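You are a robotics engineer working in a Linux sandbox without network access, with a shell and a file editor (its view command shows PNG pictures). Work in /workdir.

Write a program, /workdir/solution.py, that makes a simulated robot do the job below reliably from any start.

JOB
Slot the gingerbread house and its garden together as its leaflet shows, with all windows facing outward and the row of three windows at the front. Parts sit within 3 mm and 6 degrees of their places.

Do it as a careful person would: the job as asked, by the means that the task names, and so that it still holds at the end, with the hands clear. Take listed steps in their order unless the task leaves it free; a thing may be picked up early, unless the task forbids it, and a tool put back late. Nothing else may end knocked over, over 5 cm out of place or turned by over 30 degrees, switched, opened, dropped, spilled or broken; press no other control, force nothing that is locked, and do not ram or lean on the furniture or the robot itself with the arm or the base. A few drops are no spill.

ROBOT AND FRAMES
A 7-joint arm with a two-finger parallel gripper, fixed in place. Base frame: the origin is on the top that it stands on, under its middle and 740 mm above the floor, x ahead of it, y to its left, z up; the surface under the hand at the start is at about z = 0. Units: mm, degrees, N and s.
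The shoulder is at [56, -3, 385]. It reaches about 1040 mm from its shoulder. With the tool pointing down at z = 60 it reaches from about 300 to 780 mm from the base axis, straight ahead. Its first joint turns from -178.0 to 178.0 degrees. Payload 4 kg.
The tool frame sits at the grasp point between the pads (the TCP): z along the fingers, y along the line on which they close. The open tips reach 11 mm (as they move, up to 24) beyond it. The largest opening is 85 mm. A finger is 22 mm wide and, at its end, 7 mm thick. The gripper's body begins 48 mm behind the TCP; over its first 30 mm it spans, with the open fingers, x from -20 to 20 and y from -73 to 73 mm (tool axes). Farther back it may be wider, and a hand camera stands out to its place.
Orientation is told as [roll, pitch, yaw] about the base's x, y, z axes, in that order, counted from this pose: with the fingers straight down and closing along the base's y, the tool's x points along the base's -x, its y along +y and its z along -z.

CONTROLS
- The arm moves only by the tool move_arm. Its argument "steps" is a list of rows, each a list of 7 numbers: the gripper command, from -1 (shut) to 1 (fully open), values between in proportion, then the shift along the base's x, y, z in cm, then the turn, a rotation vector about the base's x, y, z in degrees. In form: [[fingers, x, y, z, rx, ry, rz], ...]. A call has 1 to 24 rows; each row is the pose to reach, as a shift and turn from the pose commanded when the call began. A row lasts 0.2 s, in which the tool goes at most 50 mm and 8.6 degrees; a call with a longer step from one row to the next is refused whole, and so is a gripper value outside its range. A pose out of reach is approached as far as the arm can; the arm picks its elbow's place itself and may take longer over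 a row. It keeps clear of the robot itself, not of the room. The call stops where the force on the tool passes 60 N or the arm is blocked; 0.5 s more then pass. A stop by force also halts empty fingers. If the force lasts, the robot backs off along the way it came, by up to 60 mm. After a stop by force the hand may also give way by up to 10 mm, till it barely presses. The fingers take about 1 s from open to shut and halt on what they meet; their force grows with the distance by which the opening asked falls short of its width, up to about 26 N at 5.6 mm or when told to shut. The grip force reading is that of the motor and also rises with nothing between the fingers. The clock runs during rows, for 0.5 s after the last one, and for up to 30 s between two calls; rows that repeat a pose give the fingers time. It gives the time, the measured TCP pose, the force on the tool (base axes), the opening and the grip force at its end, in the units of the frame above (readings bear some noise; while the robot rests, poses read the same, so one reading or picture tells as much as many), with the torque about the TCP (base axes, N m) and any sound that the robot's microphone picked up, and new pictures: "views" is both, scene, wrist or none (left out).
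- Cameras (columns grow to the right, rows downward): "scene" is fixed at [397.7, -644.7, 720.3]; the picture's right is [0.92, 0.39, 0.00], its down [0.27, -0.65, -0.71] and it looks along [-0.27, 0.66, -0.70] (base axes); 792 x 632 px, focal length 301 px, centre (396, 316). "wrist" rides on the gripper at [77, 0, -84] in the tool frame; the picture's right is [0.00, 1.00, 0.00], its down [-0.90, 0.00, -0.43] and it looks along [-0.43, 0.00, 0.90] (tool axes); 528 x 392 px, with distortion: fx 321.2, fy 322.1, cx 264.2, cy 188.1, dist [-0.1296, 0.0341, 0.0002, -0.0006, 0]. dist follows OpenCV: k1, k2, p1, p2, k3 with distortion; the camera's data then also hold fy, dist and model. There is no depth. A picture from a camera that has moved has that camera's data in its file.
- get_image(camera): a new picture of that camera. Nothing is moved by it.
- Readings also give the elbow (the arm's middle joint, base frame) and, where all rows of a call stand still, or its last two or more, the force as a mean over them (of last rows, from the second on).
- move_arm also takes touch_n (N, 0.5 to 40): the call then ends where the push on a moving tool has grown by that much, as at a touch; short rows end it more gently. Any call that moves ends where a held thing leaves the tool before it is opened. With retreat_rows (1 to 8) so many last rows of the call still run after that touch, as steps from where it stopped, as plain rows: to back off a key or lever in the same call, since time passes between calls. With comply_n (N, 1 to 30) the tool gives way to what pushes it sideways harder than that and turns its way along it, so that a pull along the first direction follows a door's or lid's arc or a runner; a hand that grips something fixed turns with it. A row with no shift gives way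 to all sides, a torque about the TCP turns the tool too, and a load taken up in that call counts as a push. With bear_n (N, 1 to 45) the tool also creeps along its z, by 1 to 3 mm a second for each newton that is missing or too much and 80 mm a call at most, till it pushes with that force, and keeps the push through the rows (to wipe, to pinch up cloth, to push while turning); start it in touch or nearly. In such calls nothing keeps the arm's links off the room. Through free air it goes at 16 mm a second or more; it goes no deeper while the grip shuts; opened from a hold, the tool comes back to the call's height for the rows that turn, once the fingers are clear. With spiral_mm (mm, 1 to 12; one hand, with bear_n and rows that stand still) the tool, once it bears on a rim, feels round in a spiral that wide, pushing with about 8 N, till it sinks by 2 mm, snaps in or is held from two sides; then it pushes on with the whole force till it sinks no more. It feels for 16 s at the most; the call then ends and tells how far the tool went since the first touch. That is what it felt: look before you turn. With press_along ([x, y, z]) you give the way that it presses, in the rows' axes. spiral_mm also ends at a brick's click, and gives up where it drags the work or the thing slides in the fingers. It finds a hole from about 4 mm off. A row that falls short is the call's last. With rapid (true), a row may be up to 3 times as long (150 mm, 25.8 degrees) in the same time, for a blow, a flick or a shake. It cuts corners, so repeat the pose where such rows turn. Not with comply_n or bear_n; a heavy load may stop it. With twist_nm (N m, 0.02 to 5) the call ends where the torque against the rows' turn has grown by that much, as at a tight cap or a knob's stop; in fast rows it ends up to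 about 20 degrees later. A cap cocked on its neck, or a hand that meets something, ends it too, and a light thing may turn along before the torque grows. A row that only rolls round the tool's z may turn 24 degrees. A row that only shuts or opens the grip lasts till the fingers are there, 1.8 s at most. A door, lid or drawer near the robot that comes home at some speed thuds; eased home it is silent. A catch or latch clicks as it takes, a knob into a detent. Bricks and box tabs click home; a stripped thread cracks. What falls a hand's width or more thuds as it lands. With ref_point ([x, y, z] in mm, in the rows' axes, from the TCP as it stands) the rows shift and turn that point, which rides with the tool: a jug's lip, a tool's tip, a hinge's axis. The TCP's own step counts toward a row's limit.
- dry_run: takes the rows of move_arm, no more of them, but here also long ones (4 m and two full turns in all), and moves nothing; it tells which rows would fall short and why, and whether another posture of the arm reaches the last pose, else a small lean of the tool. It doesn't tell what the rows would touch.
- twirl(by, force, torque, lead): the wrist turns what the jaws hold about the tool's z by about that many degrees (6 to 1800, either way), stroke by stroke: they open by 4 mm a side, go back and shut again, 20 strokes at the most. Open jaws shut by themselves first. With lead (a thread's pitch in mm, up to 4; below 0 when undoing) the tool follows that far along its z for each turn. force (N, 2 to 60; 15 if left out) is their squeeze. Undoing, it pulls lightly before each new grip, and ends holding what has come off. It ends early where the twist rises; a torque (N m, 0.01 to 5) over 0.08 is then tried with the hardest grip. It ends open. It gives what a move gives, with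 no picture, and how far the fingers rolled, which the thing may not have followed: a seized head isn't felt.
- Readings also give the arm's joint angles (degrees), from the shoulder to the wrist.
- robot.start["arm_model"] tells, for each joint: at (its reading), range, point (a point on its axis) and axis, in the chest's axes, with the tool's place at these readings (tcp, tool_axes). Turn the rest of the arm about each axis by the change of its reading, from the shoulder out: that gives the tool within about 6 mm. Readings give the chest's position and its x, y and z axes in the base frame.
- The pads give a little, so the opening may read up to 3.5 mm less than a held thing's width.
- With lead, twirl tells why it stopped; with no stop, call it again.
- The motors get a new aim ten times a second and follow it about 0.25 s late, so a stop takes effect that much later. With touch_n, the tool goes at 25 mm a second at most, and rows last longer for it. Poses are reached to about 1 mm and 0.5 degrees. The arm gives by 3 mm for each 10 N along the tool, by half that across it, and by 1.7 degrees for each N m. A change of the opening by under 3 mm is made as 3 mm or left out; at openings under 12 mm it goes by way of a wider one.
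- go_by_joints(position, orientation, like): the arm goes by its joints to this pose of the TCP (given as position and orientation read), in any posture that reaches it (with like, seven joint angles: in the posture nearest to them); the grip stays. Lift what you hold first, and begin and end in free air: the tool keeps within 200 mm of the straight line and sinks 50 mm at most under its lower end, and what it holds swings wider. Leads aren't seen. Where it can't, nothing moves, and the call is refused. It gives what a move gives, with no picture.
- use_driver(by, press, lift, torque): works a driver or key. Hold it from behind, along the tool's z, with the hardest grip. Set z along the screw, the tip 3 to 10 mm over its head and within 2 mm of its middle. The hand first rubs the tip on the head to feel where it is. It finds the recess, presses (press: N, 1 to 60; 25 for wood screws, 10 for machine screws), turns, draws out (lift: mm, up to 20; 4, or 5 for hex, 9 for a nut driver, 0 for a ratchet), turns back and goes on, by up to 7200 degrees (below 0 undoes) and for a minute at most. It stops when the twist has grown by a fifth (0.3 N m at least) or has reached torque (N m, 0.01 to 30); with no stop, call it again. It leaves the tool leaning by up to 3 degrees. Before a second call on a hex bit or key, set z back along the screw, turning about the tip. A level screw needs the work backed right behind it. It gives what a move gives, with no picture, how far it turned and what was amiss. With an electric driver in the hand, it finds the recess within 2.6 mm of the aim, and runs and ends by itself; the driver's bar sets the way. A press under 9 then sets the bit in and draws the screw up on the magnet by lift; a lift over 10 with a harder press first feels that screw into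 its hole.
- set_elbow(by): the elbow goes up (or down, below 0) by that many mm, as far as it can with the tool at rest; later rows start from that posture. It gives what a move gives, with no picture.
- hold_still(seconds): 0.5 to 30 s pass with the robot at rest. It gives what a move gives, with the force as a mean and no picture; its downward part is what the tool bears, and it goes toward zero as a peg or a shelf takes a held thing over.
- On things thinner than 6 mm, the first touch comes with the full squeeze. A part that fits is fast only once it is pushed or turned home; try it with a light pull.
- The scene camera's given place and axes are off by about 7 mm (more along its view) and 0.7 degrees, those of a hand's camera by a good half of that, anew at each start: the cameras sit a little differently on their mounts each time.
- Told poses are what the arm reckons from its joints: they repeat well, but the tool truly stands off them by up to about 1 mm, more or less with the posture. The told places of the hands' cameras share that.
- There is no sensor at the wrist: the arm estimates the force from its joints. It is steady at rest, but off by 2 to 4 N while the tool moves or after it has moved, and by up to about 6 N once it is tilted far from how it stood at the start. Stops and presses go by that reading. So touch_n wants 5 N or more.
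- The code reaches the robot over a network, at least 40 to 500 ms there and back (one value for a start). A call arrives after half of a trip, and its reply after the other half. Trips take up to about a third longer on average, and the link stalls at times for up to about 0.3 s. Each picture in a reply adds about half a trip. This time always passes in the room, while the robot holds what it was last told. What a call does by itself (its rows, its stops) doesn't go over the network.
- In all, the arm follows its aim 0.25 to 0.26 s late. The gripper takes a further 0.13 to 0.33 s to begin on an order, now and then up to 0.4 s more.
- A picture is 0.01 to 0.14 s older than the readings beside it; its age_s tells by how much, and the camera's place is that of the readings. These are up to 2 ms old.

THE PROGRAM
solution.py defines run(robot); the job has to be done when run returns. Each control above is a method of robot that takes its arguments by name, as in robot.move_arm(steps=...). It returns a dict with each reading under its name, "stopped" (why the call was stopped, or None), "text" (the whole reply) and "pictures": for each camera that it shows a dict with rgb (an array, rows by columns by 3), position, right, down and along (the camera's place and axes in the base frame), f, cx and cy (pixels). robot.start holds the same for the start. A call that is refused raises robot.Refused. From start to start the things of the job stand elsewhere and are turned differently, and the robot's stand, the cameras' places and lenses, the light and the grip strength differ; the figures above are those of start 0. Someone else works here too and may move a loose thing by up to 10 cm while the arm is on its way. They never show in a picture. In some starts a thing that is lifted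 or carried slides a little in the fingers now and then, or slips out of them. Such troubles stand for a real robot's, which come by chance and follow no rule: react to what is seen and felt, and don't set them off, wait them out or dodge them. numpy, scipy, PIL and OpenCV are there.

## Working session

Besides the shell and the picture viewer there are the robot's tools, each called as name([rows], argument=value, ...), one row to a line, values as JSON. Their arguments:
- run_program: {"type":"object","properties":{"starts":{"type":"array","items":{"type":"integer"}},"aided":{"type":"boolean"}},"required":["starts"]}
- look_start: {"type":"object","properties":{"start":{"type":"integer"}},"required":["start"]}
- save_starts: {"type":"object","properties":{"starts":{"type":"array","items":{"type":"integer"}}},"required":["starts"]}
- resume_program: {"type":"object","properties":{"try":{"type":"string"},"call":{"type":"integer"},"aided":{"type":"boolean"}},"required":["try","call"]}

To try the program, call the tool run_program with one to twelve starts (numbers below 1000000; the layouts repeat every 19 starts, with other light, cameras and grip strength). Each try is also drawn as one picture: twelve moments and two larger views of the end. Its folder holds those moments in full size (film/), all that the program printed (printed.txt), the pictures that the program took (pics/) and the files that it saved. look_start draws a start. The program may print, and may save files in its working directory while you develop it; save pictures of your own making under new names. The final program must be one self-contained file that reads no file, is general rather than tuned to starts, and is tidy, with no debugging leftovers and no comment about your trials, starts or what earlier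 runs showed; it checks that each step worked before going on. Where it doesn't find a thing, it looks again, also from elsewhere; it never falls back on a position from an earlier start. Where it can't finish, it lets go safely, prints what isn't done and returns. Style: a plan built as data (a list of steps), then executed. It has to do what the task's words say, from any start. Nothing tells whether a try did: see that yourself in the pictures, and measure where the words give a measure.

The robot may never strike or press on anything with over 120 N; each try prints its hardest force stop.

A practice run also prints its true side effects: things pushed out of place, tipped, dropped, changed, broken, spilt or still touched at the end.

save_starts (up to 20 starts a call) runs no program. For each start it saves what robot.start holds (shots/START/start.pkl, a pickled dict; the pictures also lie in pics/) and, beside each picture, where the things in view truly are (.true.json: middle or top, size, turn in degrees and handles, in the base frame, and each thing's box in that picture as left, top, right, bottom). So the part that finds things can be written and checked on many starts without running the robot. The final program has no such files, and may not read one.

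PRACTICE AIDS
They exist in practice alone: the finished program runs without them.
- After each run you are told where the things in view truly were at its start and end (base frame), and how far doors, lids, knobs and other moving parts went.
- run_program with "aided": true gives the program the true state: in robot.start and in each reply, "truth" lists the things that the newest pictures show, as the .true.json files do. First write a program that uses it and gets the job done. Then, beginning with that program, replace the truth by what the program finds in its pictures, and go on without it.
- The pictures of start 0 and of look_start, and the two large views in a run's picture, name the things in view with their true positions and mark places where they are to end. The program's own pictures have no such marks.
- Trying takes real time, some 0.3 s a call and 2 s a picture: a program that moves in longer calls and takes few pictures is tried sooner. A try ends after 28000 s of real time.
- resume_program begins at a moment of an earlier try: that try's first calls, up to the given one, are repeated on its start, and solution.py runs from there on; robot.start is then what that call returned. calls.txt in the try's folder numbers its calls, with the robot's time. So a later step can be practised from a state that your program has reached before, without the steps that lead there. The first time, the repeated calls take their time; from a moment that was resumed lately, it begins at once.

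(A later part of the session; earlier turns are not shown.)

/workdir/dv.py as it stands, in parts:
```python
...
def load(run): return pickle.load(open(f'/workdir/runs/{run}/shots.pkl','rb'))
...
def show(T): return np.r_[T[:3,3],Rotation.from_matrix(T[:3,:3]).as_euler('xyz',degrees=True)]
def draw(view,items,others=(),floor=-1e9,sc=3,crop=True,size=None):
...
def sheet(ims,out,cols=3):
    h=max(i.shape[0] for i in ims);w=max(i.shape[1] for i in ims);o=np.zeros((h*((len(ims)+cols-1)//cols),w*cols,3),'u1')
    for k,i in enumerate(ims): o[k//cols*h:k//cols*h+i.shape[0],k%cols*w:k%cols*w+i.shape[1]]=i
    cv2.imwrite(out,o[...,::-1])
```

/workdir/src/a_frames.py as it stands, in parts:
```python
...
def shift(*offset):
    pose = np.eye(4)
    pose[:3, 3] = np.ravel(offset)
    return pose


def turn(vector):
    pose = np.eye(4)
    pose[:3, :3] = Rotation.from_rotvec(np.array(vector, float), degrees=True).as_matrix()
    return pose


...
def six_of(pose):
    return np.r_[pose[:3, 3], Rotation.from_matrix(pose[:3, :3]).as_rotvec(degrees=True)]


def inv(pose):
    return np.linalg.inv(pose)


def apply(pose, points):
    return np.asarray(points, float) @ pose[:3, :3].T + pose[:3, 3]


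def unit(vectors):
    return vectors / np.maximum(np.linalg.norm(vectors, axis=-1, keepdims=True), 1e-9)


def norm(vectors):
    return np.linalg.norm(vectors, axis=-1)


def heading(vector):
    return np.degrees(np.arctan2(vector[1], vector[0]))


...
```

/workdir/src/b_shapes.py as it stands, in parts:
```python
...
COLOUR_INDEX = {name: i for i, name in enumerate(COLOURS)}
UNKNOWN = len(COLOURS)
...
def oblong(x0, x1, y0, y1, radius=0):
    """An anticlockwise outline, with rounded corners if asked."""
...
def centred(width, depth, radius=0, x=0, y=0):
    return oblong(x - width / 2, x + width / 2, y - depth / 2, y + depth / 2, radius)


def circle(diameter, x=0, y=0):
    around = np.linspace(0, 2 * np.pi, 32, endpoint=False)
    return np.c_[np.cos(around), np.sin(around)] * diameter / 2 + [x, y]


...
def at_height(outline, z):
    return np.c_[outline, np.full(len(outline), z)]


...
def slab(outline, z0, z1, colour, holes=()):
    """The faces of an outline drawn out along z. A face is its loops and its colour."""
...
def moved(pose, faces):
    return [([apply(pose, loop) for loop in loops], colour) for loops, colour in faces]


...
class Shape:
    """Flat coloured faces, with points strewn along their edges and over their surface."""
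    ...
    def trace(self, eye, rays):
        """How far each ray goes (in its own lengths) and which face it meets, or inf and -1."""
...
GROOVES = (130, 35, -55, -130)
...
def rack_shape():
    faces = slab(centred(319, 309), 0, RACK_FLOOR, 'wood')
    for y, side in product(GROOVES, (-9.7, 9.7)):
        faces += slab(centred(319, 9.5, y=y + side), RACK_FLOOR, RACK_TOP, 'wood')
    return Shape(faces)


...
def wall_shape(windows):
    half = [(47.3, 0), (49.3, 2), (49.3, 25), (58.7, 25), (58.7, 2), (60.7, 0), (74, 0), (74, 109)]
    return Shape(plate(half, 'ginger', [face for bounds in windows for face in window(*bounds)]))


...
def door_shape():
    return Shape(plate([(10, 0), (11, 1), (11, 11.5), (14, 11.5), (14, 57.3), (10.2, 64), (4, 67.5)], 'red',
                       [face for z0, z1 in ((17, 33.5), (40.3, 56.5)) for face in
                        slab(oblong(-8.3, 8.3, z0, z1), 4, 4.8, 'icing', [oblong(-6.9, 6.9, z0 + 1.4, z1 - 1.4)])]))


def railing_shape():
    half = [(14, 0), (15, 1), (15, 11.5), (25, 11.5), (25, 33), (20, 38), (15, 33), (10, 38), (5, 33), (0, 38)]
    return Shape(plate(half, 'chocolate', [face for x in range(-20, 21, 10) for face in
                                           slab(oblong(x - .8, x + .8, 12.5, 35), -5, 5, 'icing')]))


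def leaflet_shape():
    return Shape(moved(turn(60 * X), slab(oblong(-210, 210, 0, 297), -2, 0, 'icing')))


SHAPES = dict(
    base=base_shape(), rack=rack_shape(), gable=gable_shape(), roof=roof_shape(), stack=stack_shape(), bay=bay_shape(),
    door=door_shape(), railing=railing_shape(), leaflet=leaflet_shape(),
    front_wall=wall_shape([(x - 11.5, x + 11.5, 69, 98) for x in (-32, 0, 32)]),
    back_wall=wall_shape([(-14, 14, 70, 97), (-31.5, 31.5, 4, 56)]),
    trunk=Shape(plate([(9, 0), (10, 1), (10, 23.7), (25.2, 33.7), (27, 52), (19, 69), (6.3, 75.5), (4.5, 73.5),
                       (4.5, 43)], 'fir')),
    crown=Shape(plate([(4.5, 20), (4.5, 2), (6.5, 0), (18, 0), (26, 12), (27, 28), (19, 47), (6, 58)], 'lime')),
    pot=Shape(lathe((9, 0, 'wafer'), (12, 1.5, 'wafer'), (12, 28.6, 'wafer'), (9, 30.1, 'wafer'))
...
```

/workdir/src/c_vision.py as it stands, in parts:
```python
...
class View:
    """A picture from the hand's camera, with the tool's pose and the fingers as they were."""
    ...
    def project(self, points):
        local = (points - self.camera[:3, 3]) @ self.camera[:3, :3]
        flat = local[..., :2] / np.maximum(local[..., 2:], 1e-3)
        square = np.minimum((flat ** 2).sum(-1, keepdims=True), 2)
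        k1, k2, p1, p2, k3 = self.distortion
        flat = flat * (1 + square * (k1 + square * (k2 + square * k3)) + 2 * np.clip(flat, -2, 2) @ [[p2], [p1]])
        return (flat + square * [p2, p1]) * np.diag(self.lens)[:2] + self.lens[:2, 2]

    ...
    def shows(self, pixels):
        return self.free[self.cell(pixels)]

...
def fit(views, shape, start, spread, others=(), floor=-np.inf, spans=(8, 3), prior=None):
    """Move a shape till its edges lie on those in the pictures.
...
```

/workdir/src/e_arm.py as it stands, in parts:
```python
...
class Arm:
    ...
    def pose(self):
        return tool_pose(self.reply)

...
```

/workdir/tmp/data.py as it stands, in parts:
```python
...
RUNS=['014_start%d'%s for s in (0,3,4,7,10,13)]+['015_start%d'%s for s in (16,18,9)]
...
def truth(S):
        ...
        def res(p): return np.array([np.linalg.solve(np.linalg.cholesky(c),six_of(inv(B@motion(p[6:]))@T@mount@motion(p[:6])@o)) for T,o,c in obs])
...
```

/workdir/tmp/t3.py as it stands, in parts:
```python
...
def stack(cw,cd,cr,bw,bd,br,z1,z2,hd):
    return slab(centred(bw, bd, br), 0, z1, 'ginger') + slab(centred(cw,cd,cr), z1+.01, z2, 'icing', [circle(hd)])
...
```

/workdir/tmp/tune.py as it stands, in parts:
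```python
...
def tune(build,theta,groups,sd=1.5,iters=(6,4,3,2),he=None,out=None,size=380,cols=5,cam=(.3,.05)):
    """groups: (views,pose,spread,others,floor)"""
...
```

View /workdir/tmp/a.png

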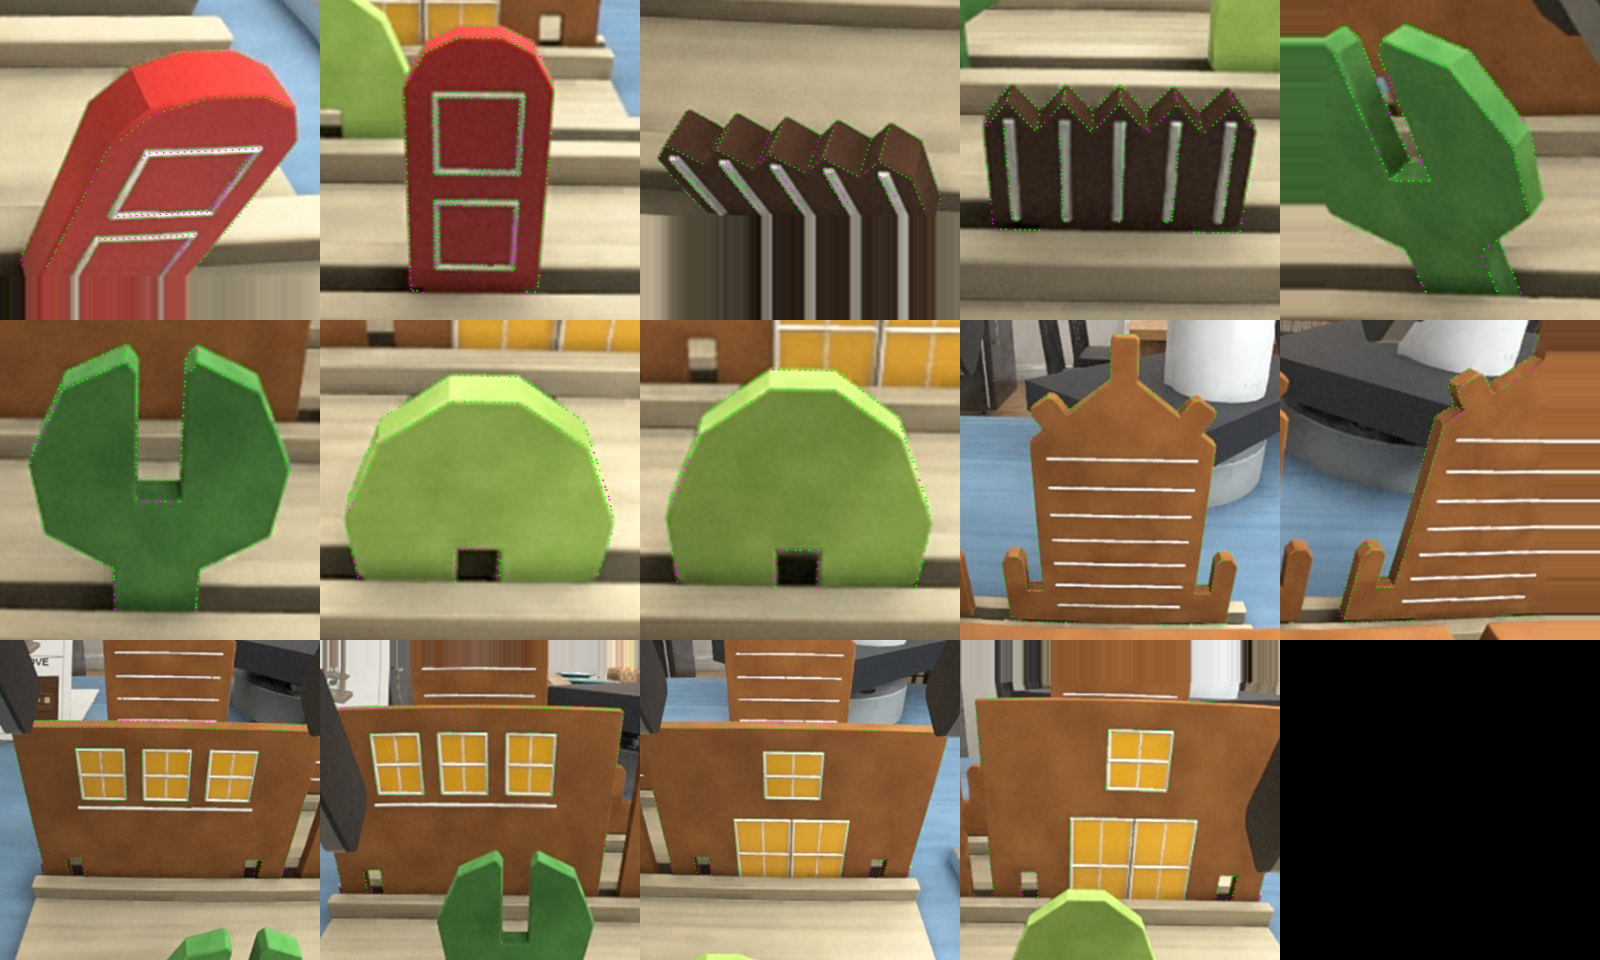

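```bash
cd /workdir; python - <<'E'
s=open('src/b_shapes.py').read()
def rep(a,b):
    global s
    assert a in s,a
    s=s.replace(a,b)
rep("(14, 57.3), (10.2, 64), (4, 67.5)]","(14, 57.7), (10.1, 64.8), (3.8, 67.7)]")
rep("((17, 33.5), (40.3, 56.5))","((17.6, 34.4), (40.5, 57.3))")
rep("slab(oblong(-8.3, 8.3, z0, z1), 4, 4.8, 'icing', [oblong(-6.9, 6.9, z0 + 1.4, z1 - 1.4)])","slab(oblong(-8.4, 8.4, z0, z1), 4, 4.4, 'icing', [oblong(-7.5, 7.5, z0 + .9, z1 - .9)])")
rep("(25, 33), (20, 38), (15, 33), (10, 38), (5, 33), (0, 38)]","(25, 34.2), (20, 40), (15, 34.2), (10, 40), (5, 34.2), (0, 40)]")
rep("slab(oblong(x - .8, x + .8, 12.5, 35), -5, 5, 'icing')","slab(oblong(x - .65, x + .65, 14.6, 36.6), -4.7, 4.7, 'icing')")
rep("(10, 23.7), (25.2, 33.7), (27, 52), (19, 69), (6.3, 75.5), (4.5, 73.5),\n                       (4.5, 43)]","(10, 23.3), (25, 33.1), (27, 51), (19, 69.1), (6.7, 75.1), (4.7, 72.6),\n                       (4.7, 42.7)]")
rep("[(4.5, 20), (4.5, 2), (6.5, 0), (18, 0), (26, 12), (27, 28), (19, 47), (6, 58)]","[(4.7, 20.4), (4.7, 2), (6.7, 0), (18, 0), (25.8, 10.5), (26.9, 28.3), (18.8, 48.3), (6, 58)]")
rep("(74, 109)]","(74, 108.6)]")
rep("(x - 11.5, x + 11.5, 69, 98)","(x - 11.7, x + 11.7, 68.4, 97.7)")
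rep("(-14, 14, 70, 97), (-31.5, 31.5, 4, 56)","(-14.7, 14.7, 69.3, 96.6), (-31.6, 31.6, 4, 55.4)")
rep("def leaflet_shape","def strip_shape():\n    return Shape(slab(centred(170, 40), 0, 25, 'wood', [circle(11, x) for x in (-55, 0, 55)]))\n\n\ndef leaflet_shape")
rep("rack=rack_shape(), ","rack=rack_shape(), strip=strip_shape(), ")
open('src/b_shapes.py','w').write(s)
E
cat > src/c_search.py <<'E'
# ---------------------------------------------------------------- finding things

def spin(points, yaws):
    """Points turned about the vertical, for many turns at once."""
    cos, sin = np.cos(np.radians(yaws)), np.sin(np.radians(yaws))
    x, y, z = np.moveaxis(points, -1, 0)
    return np.stack(np.broadcast_arrays(cos * x - sin * y, sin * x + cos * y, z), -1)


class Finder:
    """Looks for a shape that rests in a given way, by its colours. A place is x, y and yaw."""

    def __init__(self, views, shape, rest, floor=0, on_table=True):
        self.views, self.shape, self.rest, self.on_table = views, shape, rest, on_table
        self.random = np.random.default_rng(0)
        normals = shape.normal @ rest[:3, :3].T
        spots, rims = apply(rest, shape.spot), apply(rest, shape.point)
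        usable = (spots[:, 2] > floor) & (normals[shape.spot_face, 2] > -.5)
        pools = [np.flatnonzero(usable & (shape.colour[shape.spot_face] == colour)) for colour in range(UNKNOWN)]
        shares = np.sqrt([len(pool) for pool in pools])
        inner = np.concatenate([pool[:int(110 * share / shares.sum() + 2)] for pool, share in zip(pools, shares)])
        sharp = np.flatnonzero((normals[shape.beside].prod(1).sum(1) < .95) & (rims[:, 2] > floor))
        outer = self.random.permutation(sharp)[:90]
        face, pair = shape.spot_face[inner], shape.beside[outer]
        self.points = np.r_[spots[inner], rims[outer] + (2.5 + shape.radius / 50) * unit(normals[pair].sum(1))]
        self.normals = np.r_[normals[face], normals[pair[:, 0]]], np.r_[0 * normals[face], normals[pair[:, 1]]]
        self.colour = shape.colour[np.r_[face, pair[np.arange(len(pair)), normals[pair, 2].argmax(1)]]]
        self.outside = np.arange(len(self.points)) >= len(inner)
        group = np.where(self.outside, UNKNOWN, self.colour)
        self.groups = (group[:, None] == np.unique(group)).astype('f4')

    def likeness(self, places):
        """How well the pictures suit each place: the shape's own colours within its outline, others around it."""
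        origins = at_height(places[:, :2], 0)
        agreed, counted = np.zeros((2, len(places), self.groups.shape[1]))
        for view in self.views:
            near = np.flatnonzero((abs(view.project(origins + self.points.mean(0) * Z) / view.size - .5) < .6).all(1))
            eye = spin(view.camera[:3, 3] - origins[near], -places[near, 2])
            facing = [eye @ normals.T > (normals * self.points).sum(1) for normals in self.normals]
            pixels = view.project(spin(self.points[None], places[near, 2:]) + origins[near, None])
            active = (facing[0] != facing[1]) & view.shows(pixels)
            agreement = abs(self.outside - view.agreement(self.colour, pixels))
            if self.on_table:
                around = view.agreement(COLOUR_INDEX['table'], pixels[:, self.outside])
                agreement[:, self.outside] = np.maximum(around, .25 * agreement[:, self.outside])
            agreed[near] += (agreement * active) @ self.groups
            counted[near] += active @ self.groups
        return np.exp(np.log((agreed + .4 + .03 * counted) / (counted + 2)) @ self.groups.mean(0))

    def guesses(self):
        """Places that put some point of the shape on a pixel of that point's colour."""
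        places = [np.zeros((0, 3))]
        for view, colour in product(self.views, np.unique(self.colour[~self.outside])):
            mask = (view.maps[colour] > .5) & view.free
            if self.on_table:
                reach = self.shape.radius * view.lens[0, 0] / view.camera[2, 3]
                mask &= cv2.distanceTransform((view.maps[COLOUR_INDEX['table']] < .5).astype('u1'), cv2.DIST_L2, 3) < reach
            if not mask.any():
                continue
            _, blobs, stats, _ = cv2.connectedComponentsWithStats(mask.astype('u1'))
            chance = (stats[blobs[mask], cv2.CC_STAT_AREA] + 10.) ** -.6
            pixels = self.random.choice(np.argwhere(mask)[:, ::-1], int(min(6 * chance.sum() + 1, 2500)), p=chance / chance.sum())
            rays, eye, yaws = view.rays(pixels), view.camera[:3, 3], self.random.uniform(-180, 180, len(pixels))
            anchors = spin(self.random.choice(self.points[(self.colour == colour) & ~self.outside], len(rays)), yaws)
            spots = eye + rays * (anchors[:, 2:] - eye[2]) / np.minimum(rays[:, 2:], -.05) - anchors
            places.append(np.c_[spots[:, :2], yaws])
        return np.concatenate(places)

    def best(self, places, keep, roam=1.):
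        """The likeliest poses at or around these places, no two of them alike."""
        size = roam * np.array([2 + self.shape.radius / 15] * 2 + [10])
        for count, scale in ((100, 1), (60, .8), (40, .5), (25, .3), (15, .15), (keep, 0)):
            if not len(places):
                return []
            scores = np.concatenate([self.likeness(some) for some in np.array_split(places, len(places) // 2000 + 1)])
            places, best = places[np.argsort(-scores)[:3000]], []
            while len(places) and len(best) < count:
                best.append(places[0])
                apart, turned = norm(places[:, :2] - places[0, :2]), abs((places[:, 2] - places[0, 2] + 180) % 360 - 180)
                places = places[(apart > 8 + self.shape.radius / 4) | ((turned > 40) & (not self.shape.round))]
            places = np.concatenate([best] + [best + self.random.normal(size=(len(best), 3)) * size * scale for _ in range(14)])
        return [shift(x, y, 0) @ turn(yaw * Z) @ self.rest for x, y, yaw in best]


E
cat > tmp/t9.py <<'E'
exec(open('/workdir/tmp/data.py').read())
C=pickle.load(open('tmp/cal.pkl','rb'))
ims=[]
for r in RUNS[int(sys.argv[1]):int(sys.argv[2])]:
    S=load(r);T=truth(S);m,B=C[r];V=[View(s,m) for s in S];sc=[(SHAPES['base'],B)];line=r+'\n'
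    def place(p): return np.array([[p[0,3],p[1,3],heading(p[:3,0])]])
    def find(k,n,z=0,floor=0,places=None,on=True,rad=680):
        global line
        t=time.time();F=Finder(V,SHAPES[k],shift(0,0,z),floor,on)
        if places is None:
            g=F.guesses();g=g[norm(g[:,:2]-B[:2,3])<rad]
            for s,p in sc:
                l=apply(inv(p),at_height(g[:,:2],0));g=g[~((l>s.low)&(l<s.high))[:,:2].all(1)]
        else: g=places
        G=F.best(g,2*n+3,1 if places is None else .2);t1=time.time();out=[]
        for p in G:
            vs=sorted(V,key=lambda v:norm(v.camera[:3,3]-p[:3,3])+1e3*(1-v.shows(v.project(apply(p,SHAPES[k].spot[:30]))).mean()))[:4]
            f=fit(vs,SHAPES[k],p,[5,5,1,.3,.3,10],sc,floor-.1,spans=(5,3));out.append((F.likeness(place(f.pose))[0],f))
        out.sort(key=lambda o:-o[0]*o[1].quality);res=[];txt=''
        for l,f in out:
            if any(norm((f.pose-q)[:2,3])<SHAPES[k].radius*.4 for q in res): 
                if k in('roof','bay','door','rack') or 'wall' in k: txt+=f' (alt {l:.2f}/{f.quality:.2f})' if txt.count('alt')<len(res)<=n else ''
                continue
            if len(res)>n: break
            res.append(f.pose);e=[six_of(inv(p)@f.pose) for kk,p in T if kk==k];e=min(e,key=lambda e:norm(e[:2]),default=None)
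            txt+=f' {"|" if len(res)>n else ""}{l:.2f}/{f.quality:.2f}'+('' if e is None or len(res)>n else f'[{norm(e[:2]):.0f},{e[5]:.0f}]')
        line+=f' {k}:{txt};'
        for p in res[:n]: sc.append((SHAPES[k],p))
        return res[0] if res else None
    t0=time.time()
    R=find('rack',1);find('leaflet',2,rad=1000);find('strip',1);find('roof',2)
    for k,n in (('bay',1),('stack',2),('pillar_box',1),('pot',2)): find(k,n)
    St=[p for s,p in sc if s is SHAPES['strip']][0]
    find('lamp',1,5,26,np.concatenate([place(St@shift(x,0,0)) for x in (-55,0,55)]),False)
    pl=np.concatenate([place(R@shift(x,y,0)@turn(a*Z)) for y in GROOVES for x in range(-140,141,3) for a in (0,180)])
    for k,n in (('gable',2),('front_wall',1),('back_wall',1),('trunk',1),('crown',1),('railing',2),('door',1)): find(k,n,5,16,pl,False)
    print(line,round(time.time()-t0))
    v=min(V[:-6],key=lambda v:norm(v.camera[:2,3]-apply(B,(270,150,0))[:2]));ims.append(draw(v,sc,crop=False,size=528,sc=1))
    pickle.dump([(k,p) for s,p in sc for k in SHAPES if SHAPES[k] is s],open(f'tmp/found_{r}.pkl','wb'))
sheet(ims,f'tmp/m{sys.argv[1]}.png')
E
(python tmp/t9.py 0 3 > tmp/o1 2>&1 & python tmp/t9.py 6 9 > tmp/o2 2>&1; wait); cat tmp/o1 tmp/o2
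```

```text
014_start0
 rack: 0.55/0.15 (alt 0.56/0.10) |0.57/0.09; leaflet: 0.77/0.35 0.89/0.23 |0.80/0.20; strip: 0.69/0.70 |0.76/0.50; roof: 0.70/0.76[1,-0] 0.68/0.74[0,0] (alt 0.54/0.30) |0.53/0.22; bay: 0.63/0.58[0,-0] (alt 0.53/0.12) |0.45/0.05; stack: 0.49/0.20[975,106] 0.44/0.10[963,-139] |0.47/0.09; pillar_box: 0.60/0.70 |0.46/0.08; pot: 0.68/0.43[1,-1] 0.67/0.41[0,123] |0.60/0.14; lamp: 0.47/0.09 |0.47/0.07; gable: 0.57/0.05[16,-83] 0.42/0.05[64,-93] |0.50/0.03; front_wall: 0.52/0.06[78,-90] |0.52/0.04; back_wall: 0.56/0.07[184,-86] |0.54/0.06; trunk: 0.32/0.01[33,-103] |0.23/0.00; crown: 0.50/0.06 |0.44/0.02; railing: 0.61/0.52[283,-94] 0.58/0.26[267,-94] |0.59/0.11; door: 0.63/0.21[10,-85] (alt 0.58/0.19) |0.60/0.15; 87
014_start3
 rack: 0.57/0.16 |0.60/0.11; leaflet: 0.94/0.68 0.91/0.31 |0.68/0.30; strip: 0.70/0.54 |0.69/0.43; roof: 0.68/0.66[1,-0] 0.64/0.64[1,0] (alt 0.51/0.23) |0.49/0.18; bay: 0.71/0.58[1,-1] (alt 0.66/0.26) |0.51/0.10; stack: 0.46/0.03[303,38] 0.48/0.03[42,9] |0.50/0.02; pillar_box: 0.60/0.62 |0.45/0.08; pot: 0.67/0.40[0,54] 0.65/0.39[1,-92] |0.57/0.20; lamp: 0.36/0.07 |0.27/0.03; gable: 0.57/0.05[15,92] 0.54/0.04[70,92] |0.48/0.03; front_wall: 0.62/0.03[37,85] (alt 0.51/0.03) |0.54/0.02; back_wall: 0.62/0.03[155,87] |0.57/0.03; trunk: 0.57/0.08[15,-104] |0.45/0.04; crown: 0.39/0.03 |0.44/0.01; railing: 0.64/0.15[286,-93] 0.47/0.16[271,95] |0.58/0.07; door: 0.59/0.13[11,-92] (alt 0.54/0.12) |0.59/0.08; 97
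014_start4
 rack: 0.57/0.39 (alt 0.57/0.14); leaflet: 0.78/0.49 0.87/0.39 |0.85/0.27; strip: 0.76/0.46; roof: 0.69/0.73[1,0] 0.66/0.72[1,1] |0.55/0.16; bay: 0.77/0.58[1,-0] (alt 0.57/0.18) |0.55/0.16; stack: 0.55/0.74[2,-179] 0.46/0.02[56,-89] |0.52/0.02; pillar_box: 0.56/0.67 |0.47/0.09; pot: 0.72/0.60[1,-4] 0.71/0.49[1,106] |0.60/0.23; lamp: 0.70/0.65 |0.19/0.00; gable: 0.60/0.20[8,173] 0.62/0.14[74,-179] |0.61/0.12; front_wall: 0.57/0.26[121,2] |0.60/0.18; back_wall: 0.63/0.31[86,6] |0.65/0.25; trunk: 0.51/0.02[11,14] |0.30/0.00; crown: 0.45/0.01 |0.33/0.00; railing: 0.48/0.12[246,180] 0.46/0.10[249,-1] |0.55/0.07; door: 0.48/0.02[19,-179] (alt 0.48/0.01) |0.43/0.02; 83
015_start16
 rack: 0.58/0.11 |0.59/0.09; leaflet: 0.90/0.77 0.87/0.43 |0.83/0.07; strip: 0.67/0.64 |0.74/0.34; roof: 0.70/0.70[1,0] 0.62/0.68[1,-0] |0.54/0.14; bay: 0.63/0.51[1,-0] |0.53/0.08; stack: 0.45/0.34[679,48] 0.40/0.19[683,51] |0.54/0.03; pillar_box: 0.62/0.62; pot: 0.69/0.51[1,-83] 0.65/0.51[0,-171] |0.62/0.28; lamp: 0.34/0.07 |0.29/0.01; gable: 0.68/0.12[110,-10] 0.55/0.08[77,164] |0.64/0.05; front_wall: 0.61/0.13[124,161] (alt 0.52/0.12) |0.51/0.05; back_wall: 0.55/0.18[139,164] |0.57/0.13; trunk: 0.46/0.04[54,7] |0.27/0.01; crown: 0.90/0.72; railing: 0.60/0.13[289,-7] 0.51/0.13[182,140] |0.70/0.00; door: 0.25/0.00[347,173] |0.23/0.00; 94
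015_start18
 rack: 0.53/0.11 |0.55/0.11; leaflet: 0.80/0.79 0.93/0.50 |0.53/0.34; strip: 0.76/0.48 |0.71/0.45; roof: 0.67/0.76[1,0] 0.64/0.73[1,0] (alt 0.53/0.28) (alt 0.54/0.26) |0.49/0.27; bay: 0.68/0.41[2,-1] (alt 0.51/0.29) |0.50/0.11; stack: 0.44/0.03[122,-114] 0.48/0.03[66,33] |0.44/0.02; pillar_box: 0.61/0.59 |0.42/0.10; pot: 0.70/0.42[1,22] 0.67/0.44[1,-118] |0.62/0.33; lamp: 0.32/0.04 |0.33/0.04; gable: 0.65/0.08[87,-89] 0.60/0.07[43,-86] |0.63/0.04; front_wall: 0.55/0.07[148,-89] |0.54/0.06; back_wall: 0.63/0.09[209,87] |0.58/0.08; trunk: 0.41/0.03[22,91] |0.39/0.04; crown: 0.47/0.05 |0.54/0.04; railing: 0.57/0.28[282,113] 0.52/0.21[177,-108] |0.58/0.16; door: 0.37/0.01[30,-72] |0.27/0.01; 80
015_start9
 rack: 0.58/0.14 |0.57/0.14; leaflet: 0.91/0.59 0.84/0.41 |0.88/0.33; strip: 0.74/0.39 |0.73/0.35; roof: 0.74/0.73[1,0] 0.67/0.70[1,-0] (alt 0.51/0.19) (alt 0.48/0.18); bay: 0.70/0.47[1,-0] (alt 0.50/0.36) |0.49/0.03; stack: 0.52/0.05[627,-28] 0.52/0.04[45,-67] |0.53/0.03; pillar_box: 0.59/0.56 |0.41/0.09; pot: 0.70/0.26[209,137] 0.63/0.23[301,43] |0.58/0.21; lamp: 0.33/0.03[37,123] |0.31/0.03; gable: 0.46/0.05[33,83] 0.57/0.04[32,85] |0.52/0.02; front_wall: 0.52/0.08[60,-99] |0.51/0.06; back_wall: 0.56/0.13[75,86] |0.52/0.06; trunk: 0.53/0.05[18,81] |0.45/0.04; crown: 0.39/0.02[43,65] |0.36/0.01; railing: 0.64/0.31[282,-91] 0.65/0.24[267,92] |0.57/0.22; door: 0.62/0.15[7,80] (alt 0.60/0.09) |0.31/0.01; 86
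```

```bash
cd /workdir; cat > src/c_search.py <<'E'
# ---------------------------------------------------------------- finding things

def spin(points, yaws):
    """Points turned about the vertical, for many turns at once."""
    cos, sin = np.cos(np.radians(yaws)), np.sin(np.radians(yaws))
    x, y, z = np.moveaxis(points, -1, 0)
    return np.stack(np.broadcast_arrays(cos * x - sin * y, sin * x + cos * y, z), -1)


def place_of(pose):
    return np.r_[pose[:2, 3], heading(pose[:3, 0])]


class Finder:
    """Looks for a shape that rests in a given way, by its colours. A place is x, y and yaw.

    For each way of looking at the shape it keeps some points on it and some just outside its outline.
    """

    SIGHTS = np.concatenate([spin(np.array([np.sin(lean), 0, np.cos(lean)]), np.linspace(0, 360, count, endpoint=False))
                             for lean, count in ((0, 1), (.35, 6), (.7, 12), (1.05, 12))])
    INSIDE, OUTSIDE = 40, 24

    def __init__(self, shape, rest, floor=0, on_table=True):
        self.shape, self.rest, self.on_table = shape, rest, on_table
        self.random = np.random.default_rng(0)
        rim = self.random.permutation(len(shape.point))[:400]
        around = shape.point[rim] + (2.5 + shape.radius / 60) * unit(shape.normal[shape.beside[rim]].sum(1))
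        points = np.r_[shape.spot[:500], around]
        colours = shape.colour[np.r_[shape.spot_face[:500], shape.beside[rim, 0]]]
        outside, above = np.arange(len(points)) >= len(points) - len(rim), apply(rest, points)[:, 2] > floor
        chosen = []
        for sight in self.SIGHTS @ rest[:3, :3]:
            distance = shape.trace(points + 500 * sight, np.tile(-sight, (len(points), 1)))[0]
            seen = np.flatnonzero(~outside & above & (abs(distance - 500) < .1))
            chance = np.bincount(colours[seen])[colours[seen]] ** -.4
            chosen.append(np.r_[self.random.choice(seen, self.INSIDE, p=chance / chance.sum()),
                                np.resize(np.flatnonzero(outside & above & (distance == np.inf)), self.OUTSIDE)])
        self.points, self.colour = apply(rest, points)[np.array(chosen)].astype('f4'), colours[np.array(chosen)]
        self.middle = apply(rest, shape.middle)

    def likeness(self, views, places):
        """How well the pictures suit each place: the shape's own colours within its outline, others around it."""
        origins, inside = at_height(places[:, :2], 0), np.arange(self.INSIDE + self.OUTSIDE) < self.INSIDE
        groups = np.c_[inside, ~inside].astype('f4')
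        agreed, counted = np.zeros((2, len(places), 2))
        for view in views:
            near = np.flatnonzero((abs(view.project(origins + self.middle[2] * Z) / view.size - .5) < .55).all(1))
            sight = ((spin(view.camera[:3, 3] - origins[near], -places[near, 2]) - self.middle) @ self.SIGHTS.T).argmax(1)
            pixels = view.project(spin(self.points[sight], places[near, 2:]) + origins[near, None])
            shown, agreement = view.shows(pixels), abs(~inside - view.agreement(self.colour[sight], pixels))
            if self.on_table:
                table = view.agreement(COLOUR_INDEX['table'], pixels[:, ~inside])
                agreement[:, ~inside] = np.maximum(table, .25 * agreement[:, ~inside])
            agreed[near] += (agreement * shown) @ groups
            counted[near] += shown @ groups
        return ((agreed + 1.5) / (counted + 6)) ** (.65, .35) @ np.eye(2)[0] * ((agreed + 1.5) / (counted + 6))[:, 1] ** .35

    def guesses(self, view, allowed):
        """Likely places from one picture, found by putting points of the shape on pixels of their colour."""
        points, colours = self.points[:, :self.INSIDE].reshape(-1, 3), self.colour[:, :self.INSIDE].ravel()
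        places, eye = [np.zeros((0, 3))], view.camera[:3, 3]
        to_table = cv2.distanceTransform((view.maps[COLOUR_INDEX['table']] < .5).astype('u1'), cv2.DIST_L2, 3)
        usable = view.free & ((to_table < self.shape.radius * view.lens[0, 0] / eye[2]) | (not self.on_table))
        for colour in np.unique(colours):
            mask = (view.maps[colour] > .5) & usable
            if mask.any():
                _, blobs, stats, _ = cv2.connectedComponentsWithStats(mask.astype('u1'))
                chance = (stats[blobs[mask], cv2.CC_STAT_AREA] + 10.) ** -.6
                count = int(min(8 * chance.sum() + 1, 2500))
                rays = view.rays(self.random.choice(np.argwhere(mask)[:, ::-1], count, p=chance / chance.sum()))
                yaws = self.random.uniform(-180, 180, count)
                anchors = spin(self.random.choice(points[colours == colour], count), yaws)
                spots = eye + rays * (anchors[:, 2:] - eye[2]) / np.minimum(rays[:, 2:], -.05) - anchors
                places.append(np.c_[spots[:, :2], yaws])
        places = np.concatenate(places)
        return self.sift([view], places[allowed(places[:, :2])], 20)

    def sift(self, views, places, count):
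        """The best of these places, no two of them alike."""
        places, best = places[np.argsort(-self.likeness(views, places))], []
        while len(places) and len(best) < count:
            best.append(places[0])
            apart, turned = norm(places[:, :2] - places[0, :2]), abs((places[:, 2] - places[0, 2] + 180) % 360 - 180)
            places = places[(apart > 8 + self.shape.radius / 4) | ((turned > 40) & (not self.shape.round))]
        return np.reshape(best, (-1, 3))

    def best(self, views, places, keep, roam=1.):
        """The likeliest poses at or around these places."""
        size = roam * np.array([2 + self.shape.radius / 15] * 2 + [12])
        for count, scale in ((40, 1), (30, .7), (20, .5), (12, .3), (10, .2), (10, .1)):
            places = self.sift(views, places, count)
            places = np.concatenate([places] + [places + self.random.normal(size=places.shape) * size * scale for _ in range(14)])
        return [shift(x, y, 0) @ turn(yaw * Z) @ self.rest for x, y, yaw in self.sift(views, places, keep)]


E
python - <<'E'
s=open('/workdir/src/c_search.py').read()
s=s.replace("return ((agreed + 1.5) / (counted + 6)) ** (.65, .35) @ np.eye(2)[0] * ((agreed + 1.5) / (counted + 6))[:, 1] ** .35","return (((agreed + 1.5) / (counted + 6)) ** (.65, .35)).prod(1)")
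open('/workdir/src/c_search.py','w').write(s)
s=open('/workdir/tmp/t9.py').read()
s=s.replace("F=Finder(V,SHAPES[k],shift(0,0,z),floor,on)","F=Finder(SHAPES[k],shift(0,0,z),floor,on)")
a=s.index("            g=F.guesses()");b=s.index("        else: g=places")
s=s[:a]+'''            def allowed(g):
                ok=norm(g-B[:2,3])<rad
                for s,p in sc:
                    l=apply(inv(p),at_height(g,0));ok&=~((l>s.low)&(l<s.high))[:,:2].all(1)
                return ok
            g=np.concatenate([F.guesses(v,allowed) for v in V[1:-6]])
'''+s[b:]
s=s.replace("G=F.best(g,2*n+3,1 if places is None else .2);","G=F.best(V[1:-6],g,2*n+2,1 if places is None else .2)\n        if k=='rack': G=[G[0]@turn(a*Z) for a in (0,90,180,270)]\n        ")
s=s.replace("F.likeness(place(f.pose))","F.likeness(V[1:-6],place(f.pose))").replace("spans=(5,3)","spans=(5,3) if SHAPES[k].radius<150 else (12,6,3)").replace("[:4]","[:3]")
s=s.replace("line+=f' {k}:{txt};'","line+=f' {k}:{txt} {t1-t:.1f}+{time.time()-t1:.1f}s;'")
open('/workdir/tmp/t9.py','w').write(s)
E
export OMP_NUM_THREADS=1 OPENBLAS_NUM_THREADS=1; (python tmp/t9.py 0 3 > tmp/o1 2>&1 & python tmp/t9.py 6 9 > tmp/o2 2>&1; wait); cat tmp/o1 tmp/o2
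```

```text
014_start0
 rack: 0.81/0.67 (alt 0.82/0.60) 0.2+0.3s; leaflet: 0.68/0.62 0.68/0.27 |0.70/0.19 0.2+0.1s; strip: 0.70/0.68 |0.72/0.47 0.3+0.2s; roof: 0.83/0.77[1,-0] 0.83/0.74[0,0] (alt 0.68/0.35) (alt 0.67/0.29) |0.60/0.13 0.7+0.2s; bay: 0.69/0.58[0,-0] |0.58/0.06 0.4+0.1s; stack: 0.71/0.54[1,-0] 0.68/0.50[1,-0] 0.3+0.1s; pillar_box: 0.61/0.69 |0.51/0.11 0.3+0.1s; pot: 0.59/0.41[0,4] 0.54/0.43[1,163] |0.55/0.22 0.3+0.1s; lamp: 0.41/0.12 |0.44/0.07 0.1+0.1s; gable: 0.78/0.55[0,0] 0.57/0.28[96,-180] |0.57/0.25 0.1+0.2s; front_wall: 0.75/0.79[1,-180] |0.77/0.50 0.1+0.1s; back_wall: 0.78/0.88[160,-180] (alt 0.71/0.45) |0.66/0.34 0.1+0.1s; trunk: 0.80/0.55[3,180] |0.42/0.27 0.1+0.1s; crown: 0.84/0.79 0.1+0.1s; railing: 0.74/0.74[1,1] 0.71/0.40[261,-180] |0.73/0.23 0.1+0.2s; door: 0.85/0.72[1,1] (alt 0.80/0.68) |0.50/0.06 0.1+0.1s; 6
014_start3
 rack: 0.74/0.64 (alt 0.73/0.30) 0.3+0.3s; leaflet: 0.72/0.21 0.80/0.19 0.2+0.2s; strip: 0.64/0.57 |0.64/0.33 0.4+0.2s; roof: 0.75/0.70[1,-0] 0.74/0.64[1,0] (alt 0.60/0.30) (alt 0.65/0.26) 0.8+0.2s; bay: 0.73/0.58[1,-1] |0.64/0.07 0.4+0.1s; stack: 0.72/0.69[1,-180] 0.69/0.55[2,-180] 0.3+0.2s; pillar_box: 0.60/0.64 |0.39/0.00 0.3+0.1s; pot: 0.50/0.39[0,131] 0.57/0.26[108,74] |0.58/0.21 0.3+0.1s; lamp: 0.31/0.06 |0.23/0.02 0.1+0.1s; gable: 0.77/0.41[0,-0] 0.70/0.36[1,-0] |0.56/0.18 0.1+0.2s; front_wall: 0.78/0.83[1,-0] (alt 0.73/0.54) |0.66/0.41 0.1+0.2s; back_wall: 0.80/0.82[2,-0] |0.73/0.65 0.1+0.2s; trunk: 0.88/0.86[0,-0] |0.64/0.13 0.1+0.1s; crown: 0.90/0.96 0.1+0.1s; railing: 0.73/0.64[1,-0] 0.70/0.61[1,-0] |0.61/0.19 0.1+0.2s; door: 0.83/0.56[1,-1] (alt 0.81/0.52) 0.1+0.1s; 6
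014_start4
 rack: 0.83/0.35 (alt 0.76/0.33) 0.3+0.3s; leaflet: 0.69/0.19 0.67/0.18 |0.69/0.12 0.2+0.2s; strip: 0.71/0.45 |0.59/0.41 0.3+0.1s; roof: 0.83/0.72[1,0] 0.80/0.74[1,1] (alt 0.69/0.34) (alt 0.66/0.25) 0.7+0.3s; bay: 0.74/0.52[1,-0] |0.60/0.15 0.4+0.1s; stack: 0.72/0.74[2,-179] 0.69/0.50[1,-0] 0.3+0.1s; pillar_box: 0.61/0.63 |0.43/0.04 0.2+0.1s; pot: 0.63/0.57[1,17] 0.56/0.50[1,-45] |0.58/0.30 0.3+0.1s; lamp: 0.65/0.63 |0.10/0.00 0.1+0.1s; gable: 0.59/0.17[118,-8] 0.62/0.15[106,-6] |0.50/0.15 0.1+0.2s; front_wall: 0.48/0.06[59,-176] |0.50/0.04 0.1+0.1s; back_wall: 0.60/0.32[80,-1] (alt 0.61/0.29) |0.63/0.06 0.1+0.2s; trunk: 0.25/0.01[18,10] 0.1+0.1s; crown: 0.20/0.01 |0.13/0.01 0.1+0.1s; railing: 0.58/0.43[255,173] 0.58/0.28[252,172] |0.53/0.19 0.1+0.2s; door: 0.67/0.23[6,-5] (alt 0.59/0.16) |0.33/0.02 0.1+0.1s; 6
015_start16
 rack: 0.81/0.44 (alt 0.76/0.39) 0.2+0.3s; leaflet: 0.76/0.20 0.70/0.20 |0.75/0.03 0.2+0.1s; strip: 0.65/0.52 |0.57/0.03 0.3+0.1s; roof: 0.81/0.67[1,0] 0.76/0.69[1,-0] (alt 0.68/0.35) (alt 0.62/0.17) |0.64/0.16 0.6+0.2s; bay: 0.67/0.23[858,-89] |0.63/0.17 0.3+0.1s; stack: 0.77/0.73[1,-179] 0.68/0.66[1,-179] 0.3+0.1s; pillar_box: 0.61/0.64 0.2+0.1s; pot: 0.55/0.47[1,-38] 0.56/0.29[87,-43] |0.51/0.23 0.3+0.1s; lamp: 0.64/0.65 |0.15/0.01 0.1+0.1s; gable: 0.48/0.12[28,-4] 0.48/0.11[65,4] |0.45/0.09 0.1+0.1s; front_wall: 0.37/0.19[171,178] (alt 0.34/0.11) |0.41/0.09 0.1+0.1s; back_wall: 0.54/0.30[96,-4] |0.71/0.22 0.1+0.1s; trunk: 0.16/0.01[28,4] |0.24/0.00 0.1+0.1s; crown: 0.20/0.01 |0.22/0.00 0.1+0.1s; railing: 0.43/0.08[144,180] 0.41/0.08[151,-13] |0.40/0.05 0.1+0.2s; door: 0.44/0.05[15,18] |0.38/0.03 0.1+0.1s; 5
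015_start18
 rack: 0.78/0.45 (alt 0.62/0.25) 0.2+0.4s; leaflet: 0.62/0.25 0.68/0.09 0.1+0.1s; strip: 0.65/0.28 0.2+0.1s; roof: 0.83/0.75[1,0] 0.80/0.74[1,0] (alt 0.63/0.32) (alt 0.66/0.25) |0.56/0.22 0.4+0.2s; bay: 0.81/0.41[2,-1] (alt 0.70/0.29) 0.3+0.1s; stack: 0.70/0.66[1,-0] 0.68/0.61[1,180] 0.2+0.2s; pillar_box: 0.60/0.57 |0.45/0.04 0.2+0.1s; pot: 0.57/0.44[1,-173] 0.58/0.38[885,161] |0.52/0.39 0.2+0.1s; lamp: 0.47/0.12 |0.22/0.00 0.1+0.1s; gable: 0.70/0.54[1,-0] 0.62/0.55[2,-180] |0.68/0.22 0.1+0.2s; front_wall: 0.78/0.80[2,0] |0.79/0.59 0.1+0.1s; back_wall: 0.79/0.91[1,-0] (alt 0.75/0.67) |0.69/0.70 0.1+0.1s; trunk: 0.87/0.74[2,0] 0.1+0.1s; crown: 0.89/0.94 0.1+0.1s; railing: 0.77/0.71[1,-180] 0.75/0.71[1,180] |0.70/0.53 0.1+0.2s; door: 0.83/0.70[1,-178] (alt 0.79/0.63) 0.1+0.1s; 5
015_start9
 rack: 0.80/0.68 (alt 0.79/0.62) 0.3+0.3s; leaflet: 0.68/0.46 0.70/0.38 |0.76/0.29 0.2+0.1s; strip: 0.67/0.48 |0.66/0.37 0.3+0.1s; roof: 0.80/0.72[1,0] 0.77/0.69[1,-0] (alt 0.71/0.32) (alt 0.61/0.32) |0.60/0.12 0.5+0.2s; bay: 0.69/0.47[1,-0] |0.58/0.12 0.3+0.1s; stack: 0.71/0.62[0,-1] 0.69/0.57[1,-180] |0.63/0.37 0.3+0.2s; pillar_box: 0.59/0.56 |0.43/0.13 0.2+0.1s; pot: 0.48/0.34[440,87] 0.49/0.30[1,68] |0.51/0.27 0.2+0.1s; lamp: 0.74/0.75[0,-90] |0.37/0.01 0.1+0.1s; gable: 0.74/0.42[95,180] 0.75/0.39[99,-1] |0.74/0.39 0.1+0.2s; front_wall: 0.68/0.63[2,-1] (alt 0.81/0.49) |0.61/0.52 0.1+0.1s; back_wall: 0.81/0.90[0,-1] |0.82/0.87 0.1+0.1s; trunk: 0.72/0.58[3,179] |0.52/0.15 0.1+0.1s; crown: 0.83/0.87[1,-0] 0.1+0.1s; railing: 0.77/0.73[0,-0] 0.73/0.76[1,-1] |0.61/0.23 0.1+0.2s; door: 0.84/0.72[0,-1] (alt 0.85/0.66) |0.44/0.05 0.1+0.1s; 5
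```

```bash
cd /workdir; cat > tmp/t10.py <<'E'
exec(open('tmp/tune.py').read())
C=pickle.load(open('tmp/cal.pkl','rb'));GL=[];GS=[]
for r in ['014_start0','014_start4','015_start16','015_start9']:
    S=load(r);m,B=C[r];V=[View(s,m) for s in S];Fd=pickle.load(open(f'tmp/found_{r}.pkl','rb'))
    for k,p in Fd:
        if k in('leaflet','strip','lamp'): print(r,k,show(inv(B)@p)[[0,1,5]])
    vis=lambda sh,p:[v for v in V if v.shows(v.project(apply(p,sh.spot[:50]))).mean()>.3]
    if r in('014_start0','015_start9'):
        p=[p for k,p in Fd if k=='leaflet'][0];GL.append((vis(SHAPES['leaflet'],p),p,[20,20,.5,.1,.1,5],[],-1))
    p=[p for k,p in Fd if k=='strip'][0];GS.append((vis(SHAPES['strip'],p),p,[9,9,.5,.1,.1,5],[(SHAPES[k],q) for k,q in Fd if k in('roof','bay')],-1))
def leaf(w,h,a,z): return moved(shift(0,0,z)@turn(a * X), slab(oblong(-w/2, w/2, 0, h), -2, 0, 'icing'))
def strip(w,d,h,x,hd): return slab(centred(w,d), 0, h, 'wood', [circle(hd, k) for k in (-x, 0, x)])
tune(leaf,dict(w=420,h=297,a=60,z=0),GL,sd=10,iters=(14,10,6,4,3),out='tmp/m1.png',size=320)
tune(strip,dict(w=170,d=40,h=25,x=55,hd=11),GS,sd=5,iters=(8,6,4,3),out='tmp/m2.png',size=320)
a=cv2.imread('tmp/m1.png')[:640];b=cv2.imread('tmp/m2.png')[:320];cv2.imwrite('tmp/a.png',np.r_[a,b])
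E
python tmp/t10.py
```

```text
014_start0 leaflet [-678.92  202.02    0.67]
014_start0 leaflet [-644.7   406.18  150.3 ]
014_start0 strip [-384.99 -140.06  162.89]
014_start0 lamp [-382.72 -133.77 -175.17]
014_start4 leaflet [-582.94  298.71   35.26]
014_start4 leaflet [-677.6   413.73  107.73]
014_start4 strip [394.72  51.95 -91.52]
014_start4 lamp [397.27 116.88 -98.69]
015_start16 leaflet [-621.19  374.5    59.68]
015_start16 leaflet [-739.55  376.05  133.97]
015_start16 strip [410.66  30.63 -91.18]
015_start16 lamp [412.08  95.68 -79.69]
015_start9 leaflet [ 243.01  363.01 -171.54]
015_start9 leaflet [-717.59  419.97   97.36]
015_start9 strip [436.78 126.05 -82.68]
015_start9 lamp [431.04 171.45 -83.  ]
w=413.26(8.53) h=288.68(7.57) a=62.47(0.20) z=-14.05(7.03)
med res 0.141 poses [-250.26 -424.93    5.21   -1.42   -0.09   45.03] [ 29.73 508.22   1.35  -0.66  -1.71 -81.69] cam [0.   0.   0.01 0.   0.   0.  ] H [-0. -0. -0.  0. -0. -0.]
w=140.43(0.12) d=40.10(0.08) h=23.30(0.33) x=50.13(0.06) hd=11.88(0.06)
med res 0.215 poses [ 203.59 -493.82   -6.58   -0.49   -0.16 -151.99] [625.13 196.82  -6.83   0.35  -0.02 -46.56] [728.66 242.76  -5.82   0.28  -0.4  -46.99] [258.94 703.74  -5.75   0.25  -0.08   7.24] cam [0.23 0.23 0.12 0.06 0.06 0.04] H [ 0.  0. -0. -0.  0. -0.]
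```

View /workdir/tmp/a.png

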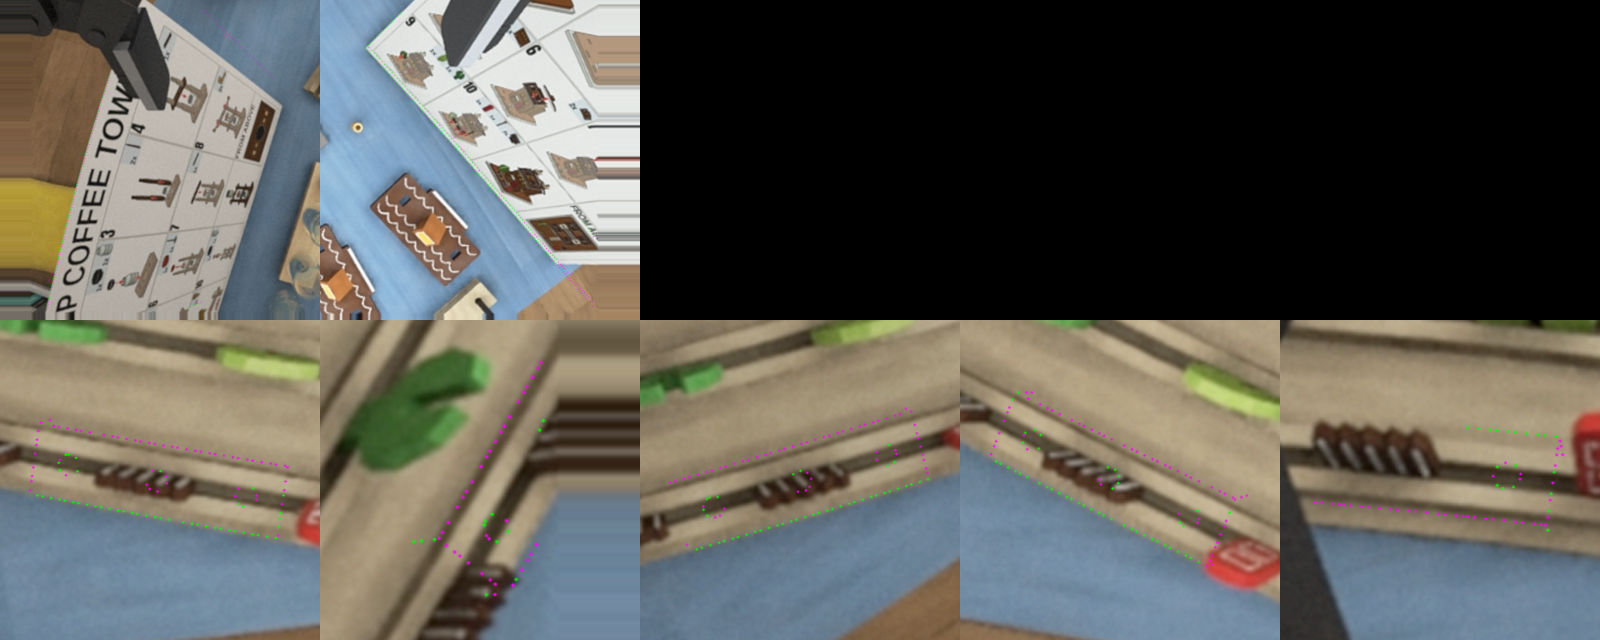

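```bash
cd /workdir
python - <<'E'
import pickle,glob,re
from collections import Counter
c=Counter();seen=0
for f in sorted(glob.glob('runs/*/log.pkl')):
    L=pickle.load(open(f,'rb'))
    for e in L:
        if len(e)==3 and isinstance(e[2],dict):
            n,k,o=e;c[re.sub(r'[\d.]+','N',str(o['stopped']))]+=1
            if n=='get_image' and not seen: print(o.keys());seen=1
print(c)
E
grep -il "door\|trunk" runs/009*/printed.txt runs/010*/printed.txt runs/011*/printed.txt; grep -i "trunk\|door" -A3 runs/010_start20/printed.txt | cut -c1-420 | head -14;  grep -i "trunk\|door\|wall\|gable" runs/011*/printed.txt | cut -c1-420 | head -12; grep -n "def grip" -A8 devlib.py tmp/ex6.py | head -24
```

```text
Counter({'None': 435})
runs/009_start1/printed.txt
runs/010_start20/printed.txt
runs/011_start39/printed.txt
trunk 0
0.5 8.0/4.0 8.0/1.3 8.0/0.6 8.0/0.1 8.0/0.1 8.0/0.0
0.75 8.0/4.8 8.0/1.3 8.0/0.8 8.0/0.3 8.0/0.1 8.0/0.0
1 8.0/4.7 8.0/1.4 8.0/4.0 8.0/1.1 8.0/3.7 8.0/1.2
gable 0
wall 2
door 4
trunk54 8
```

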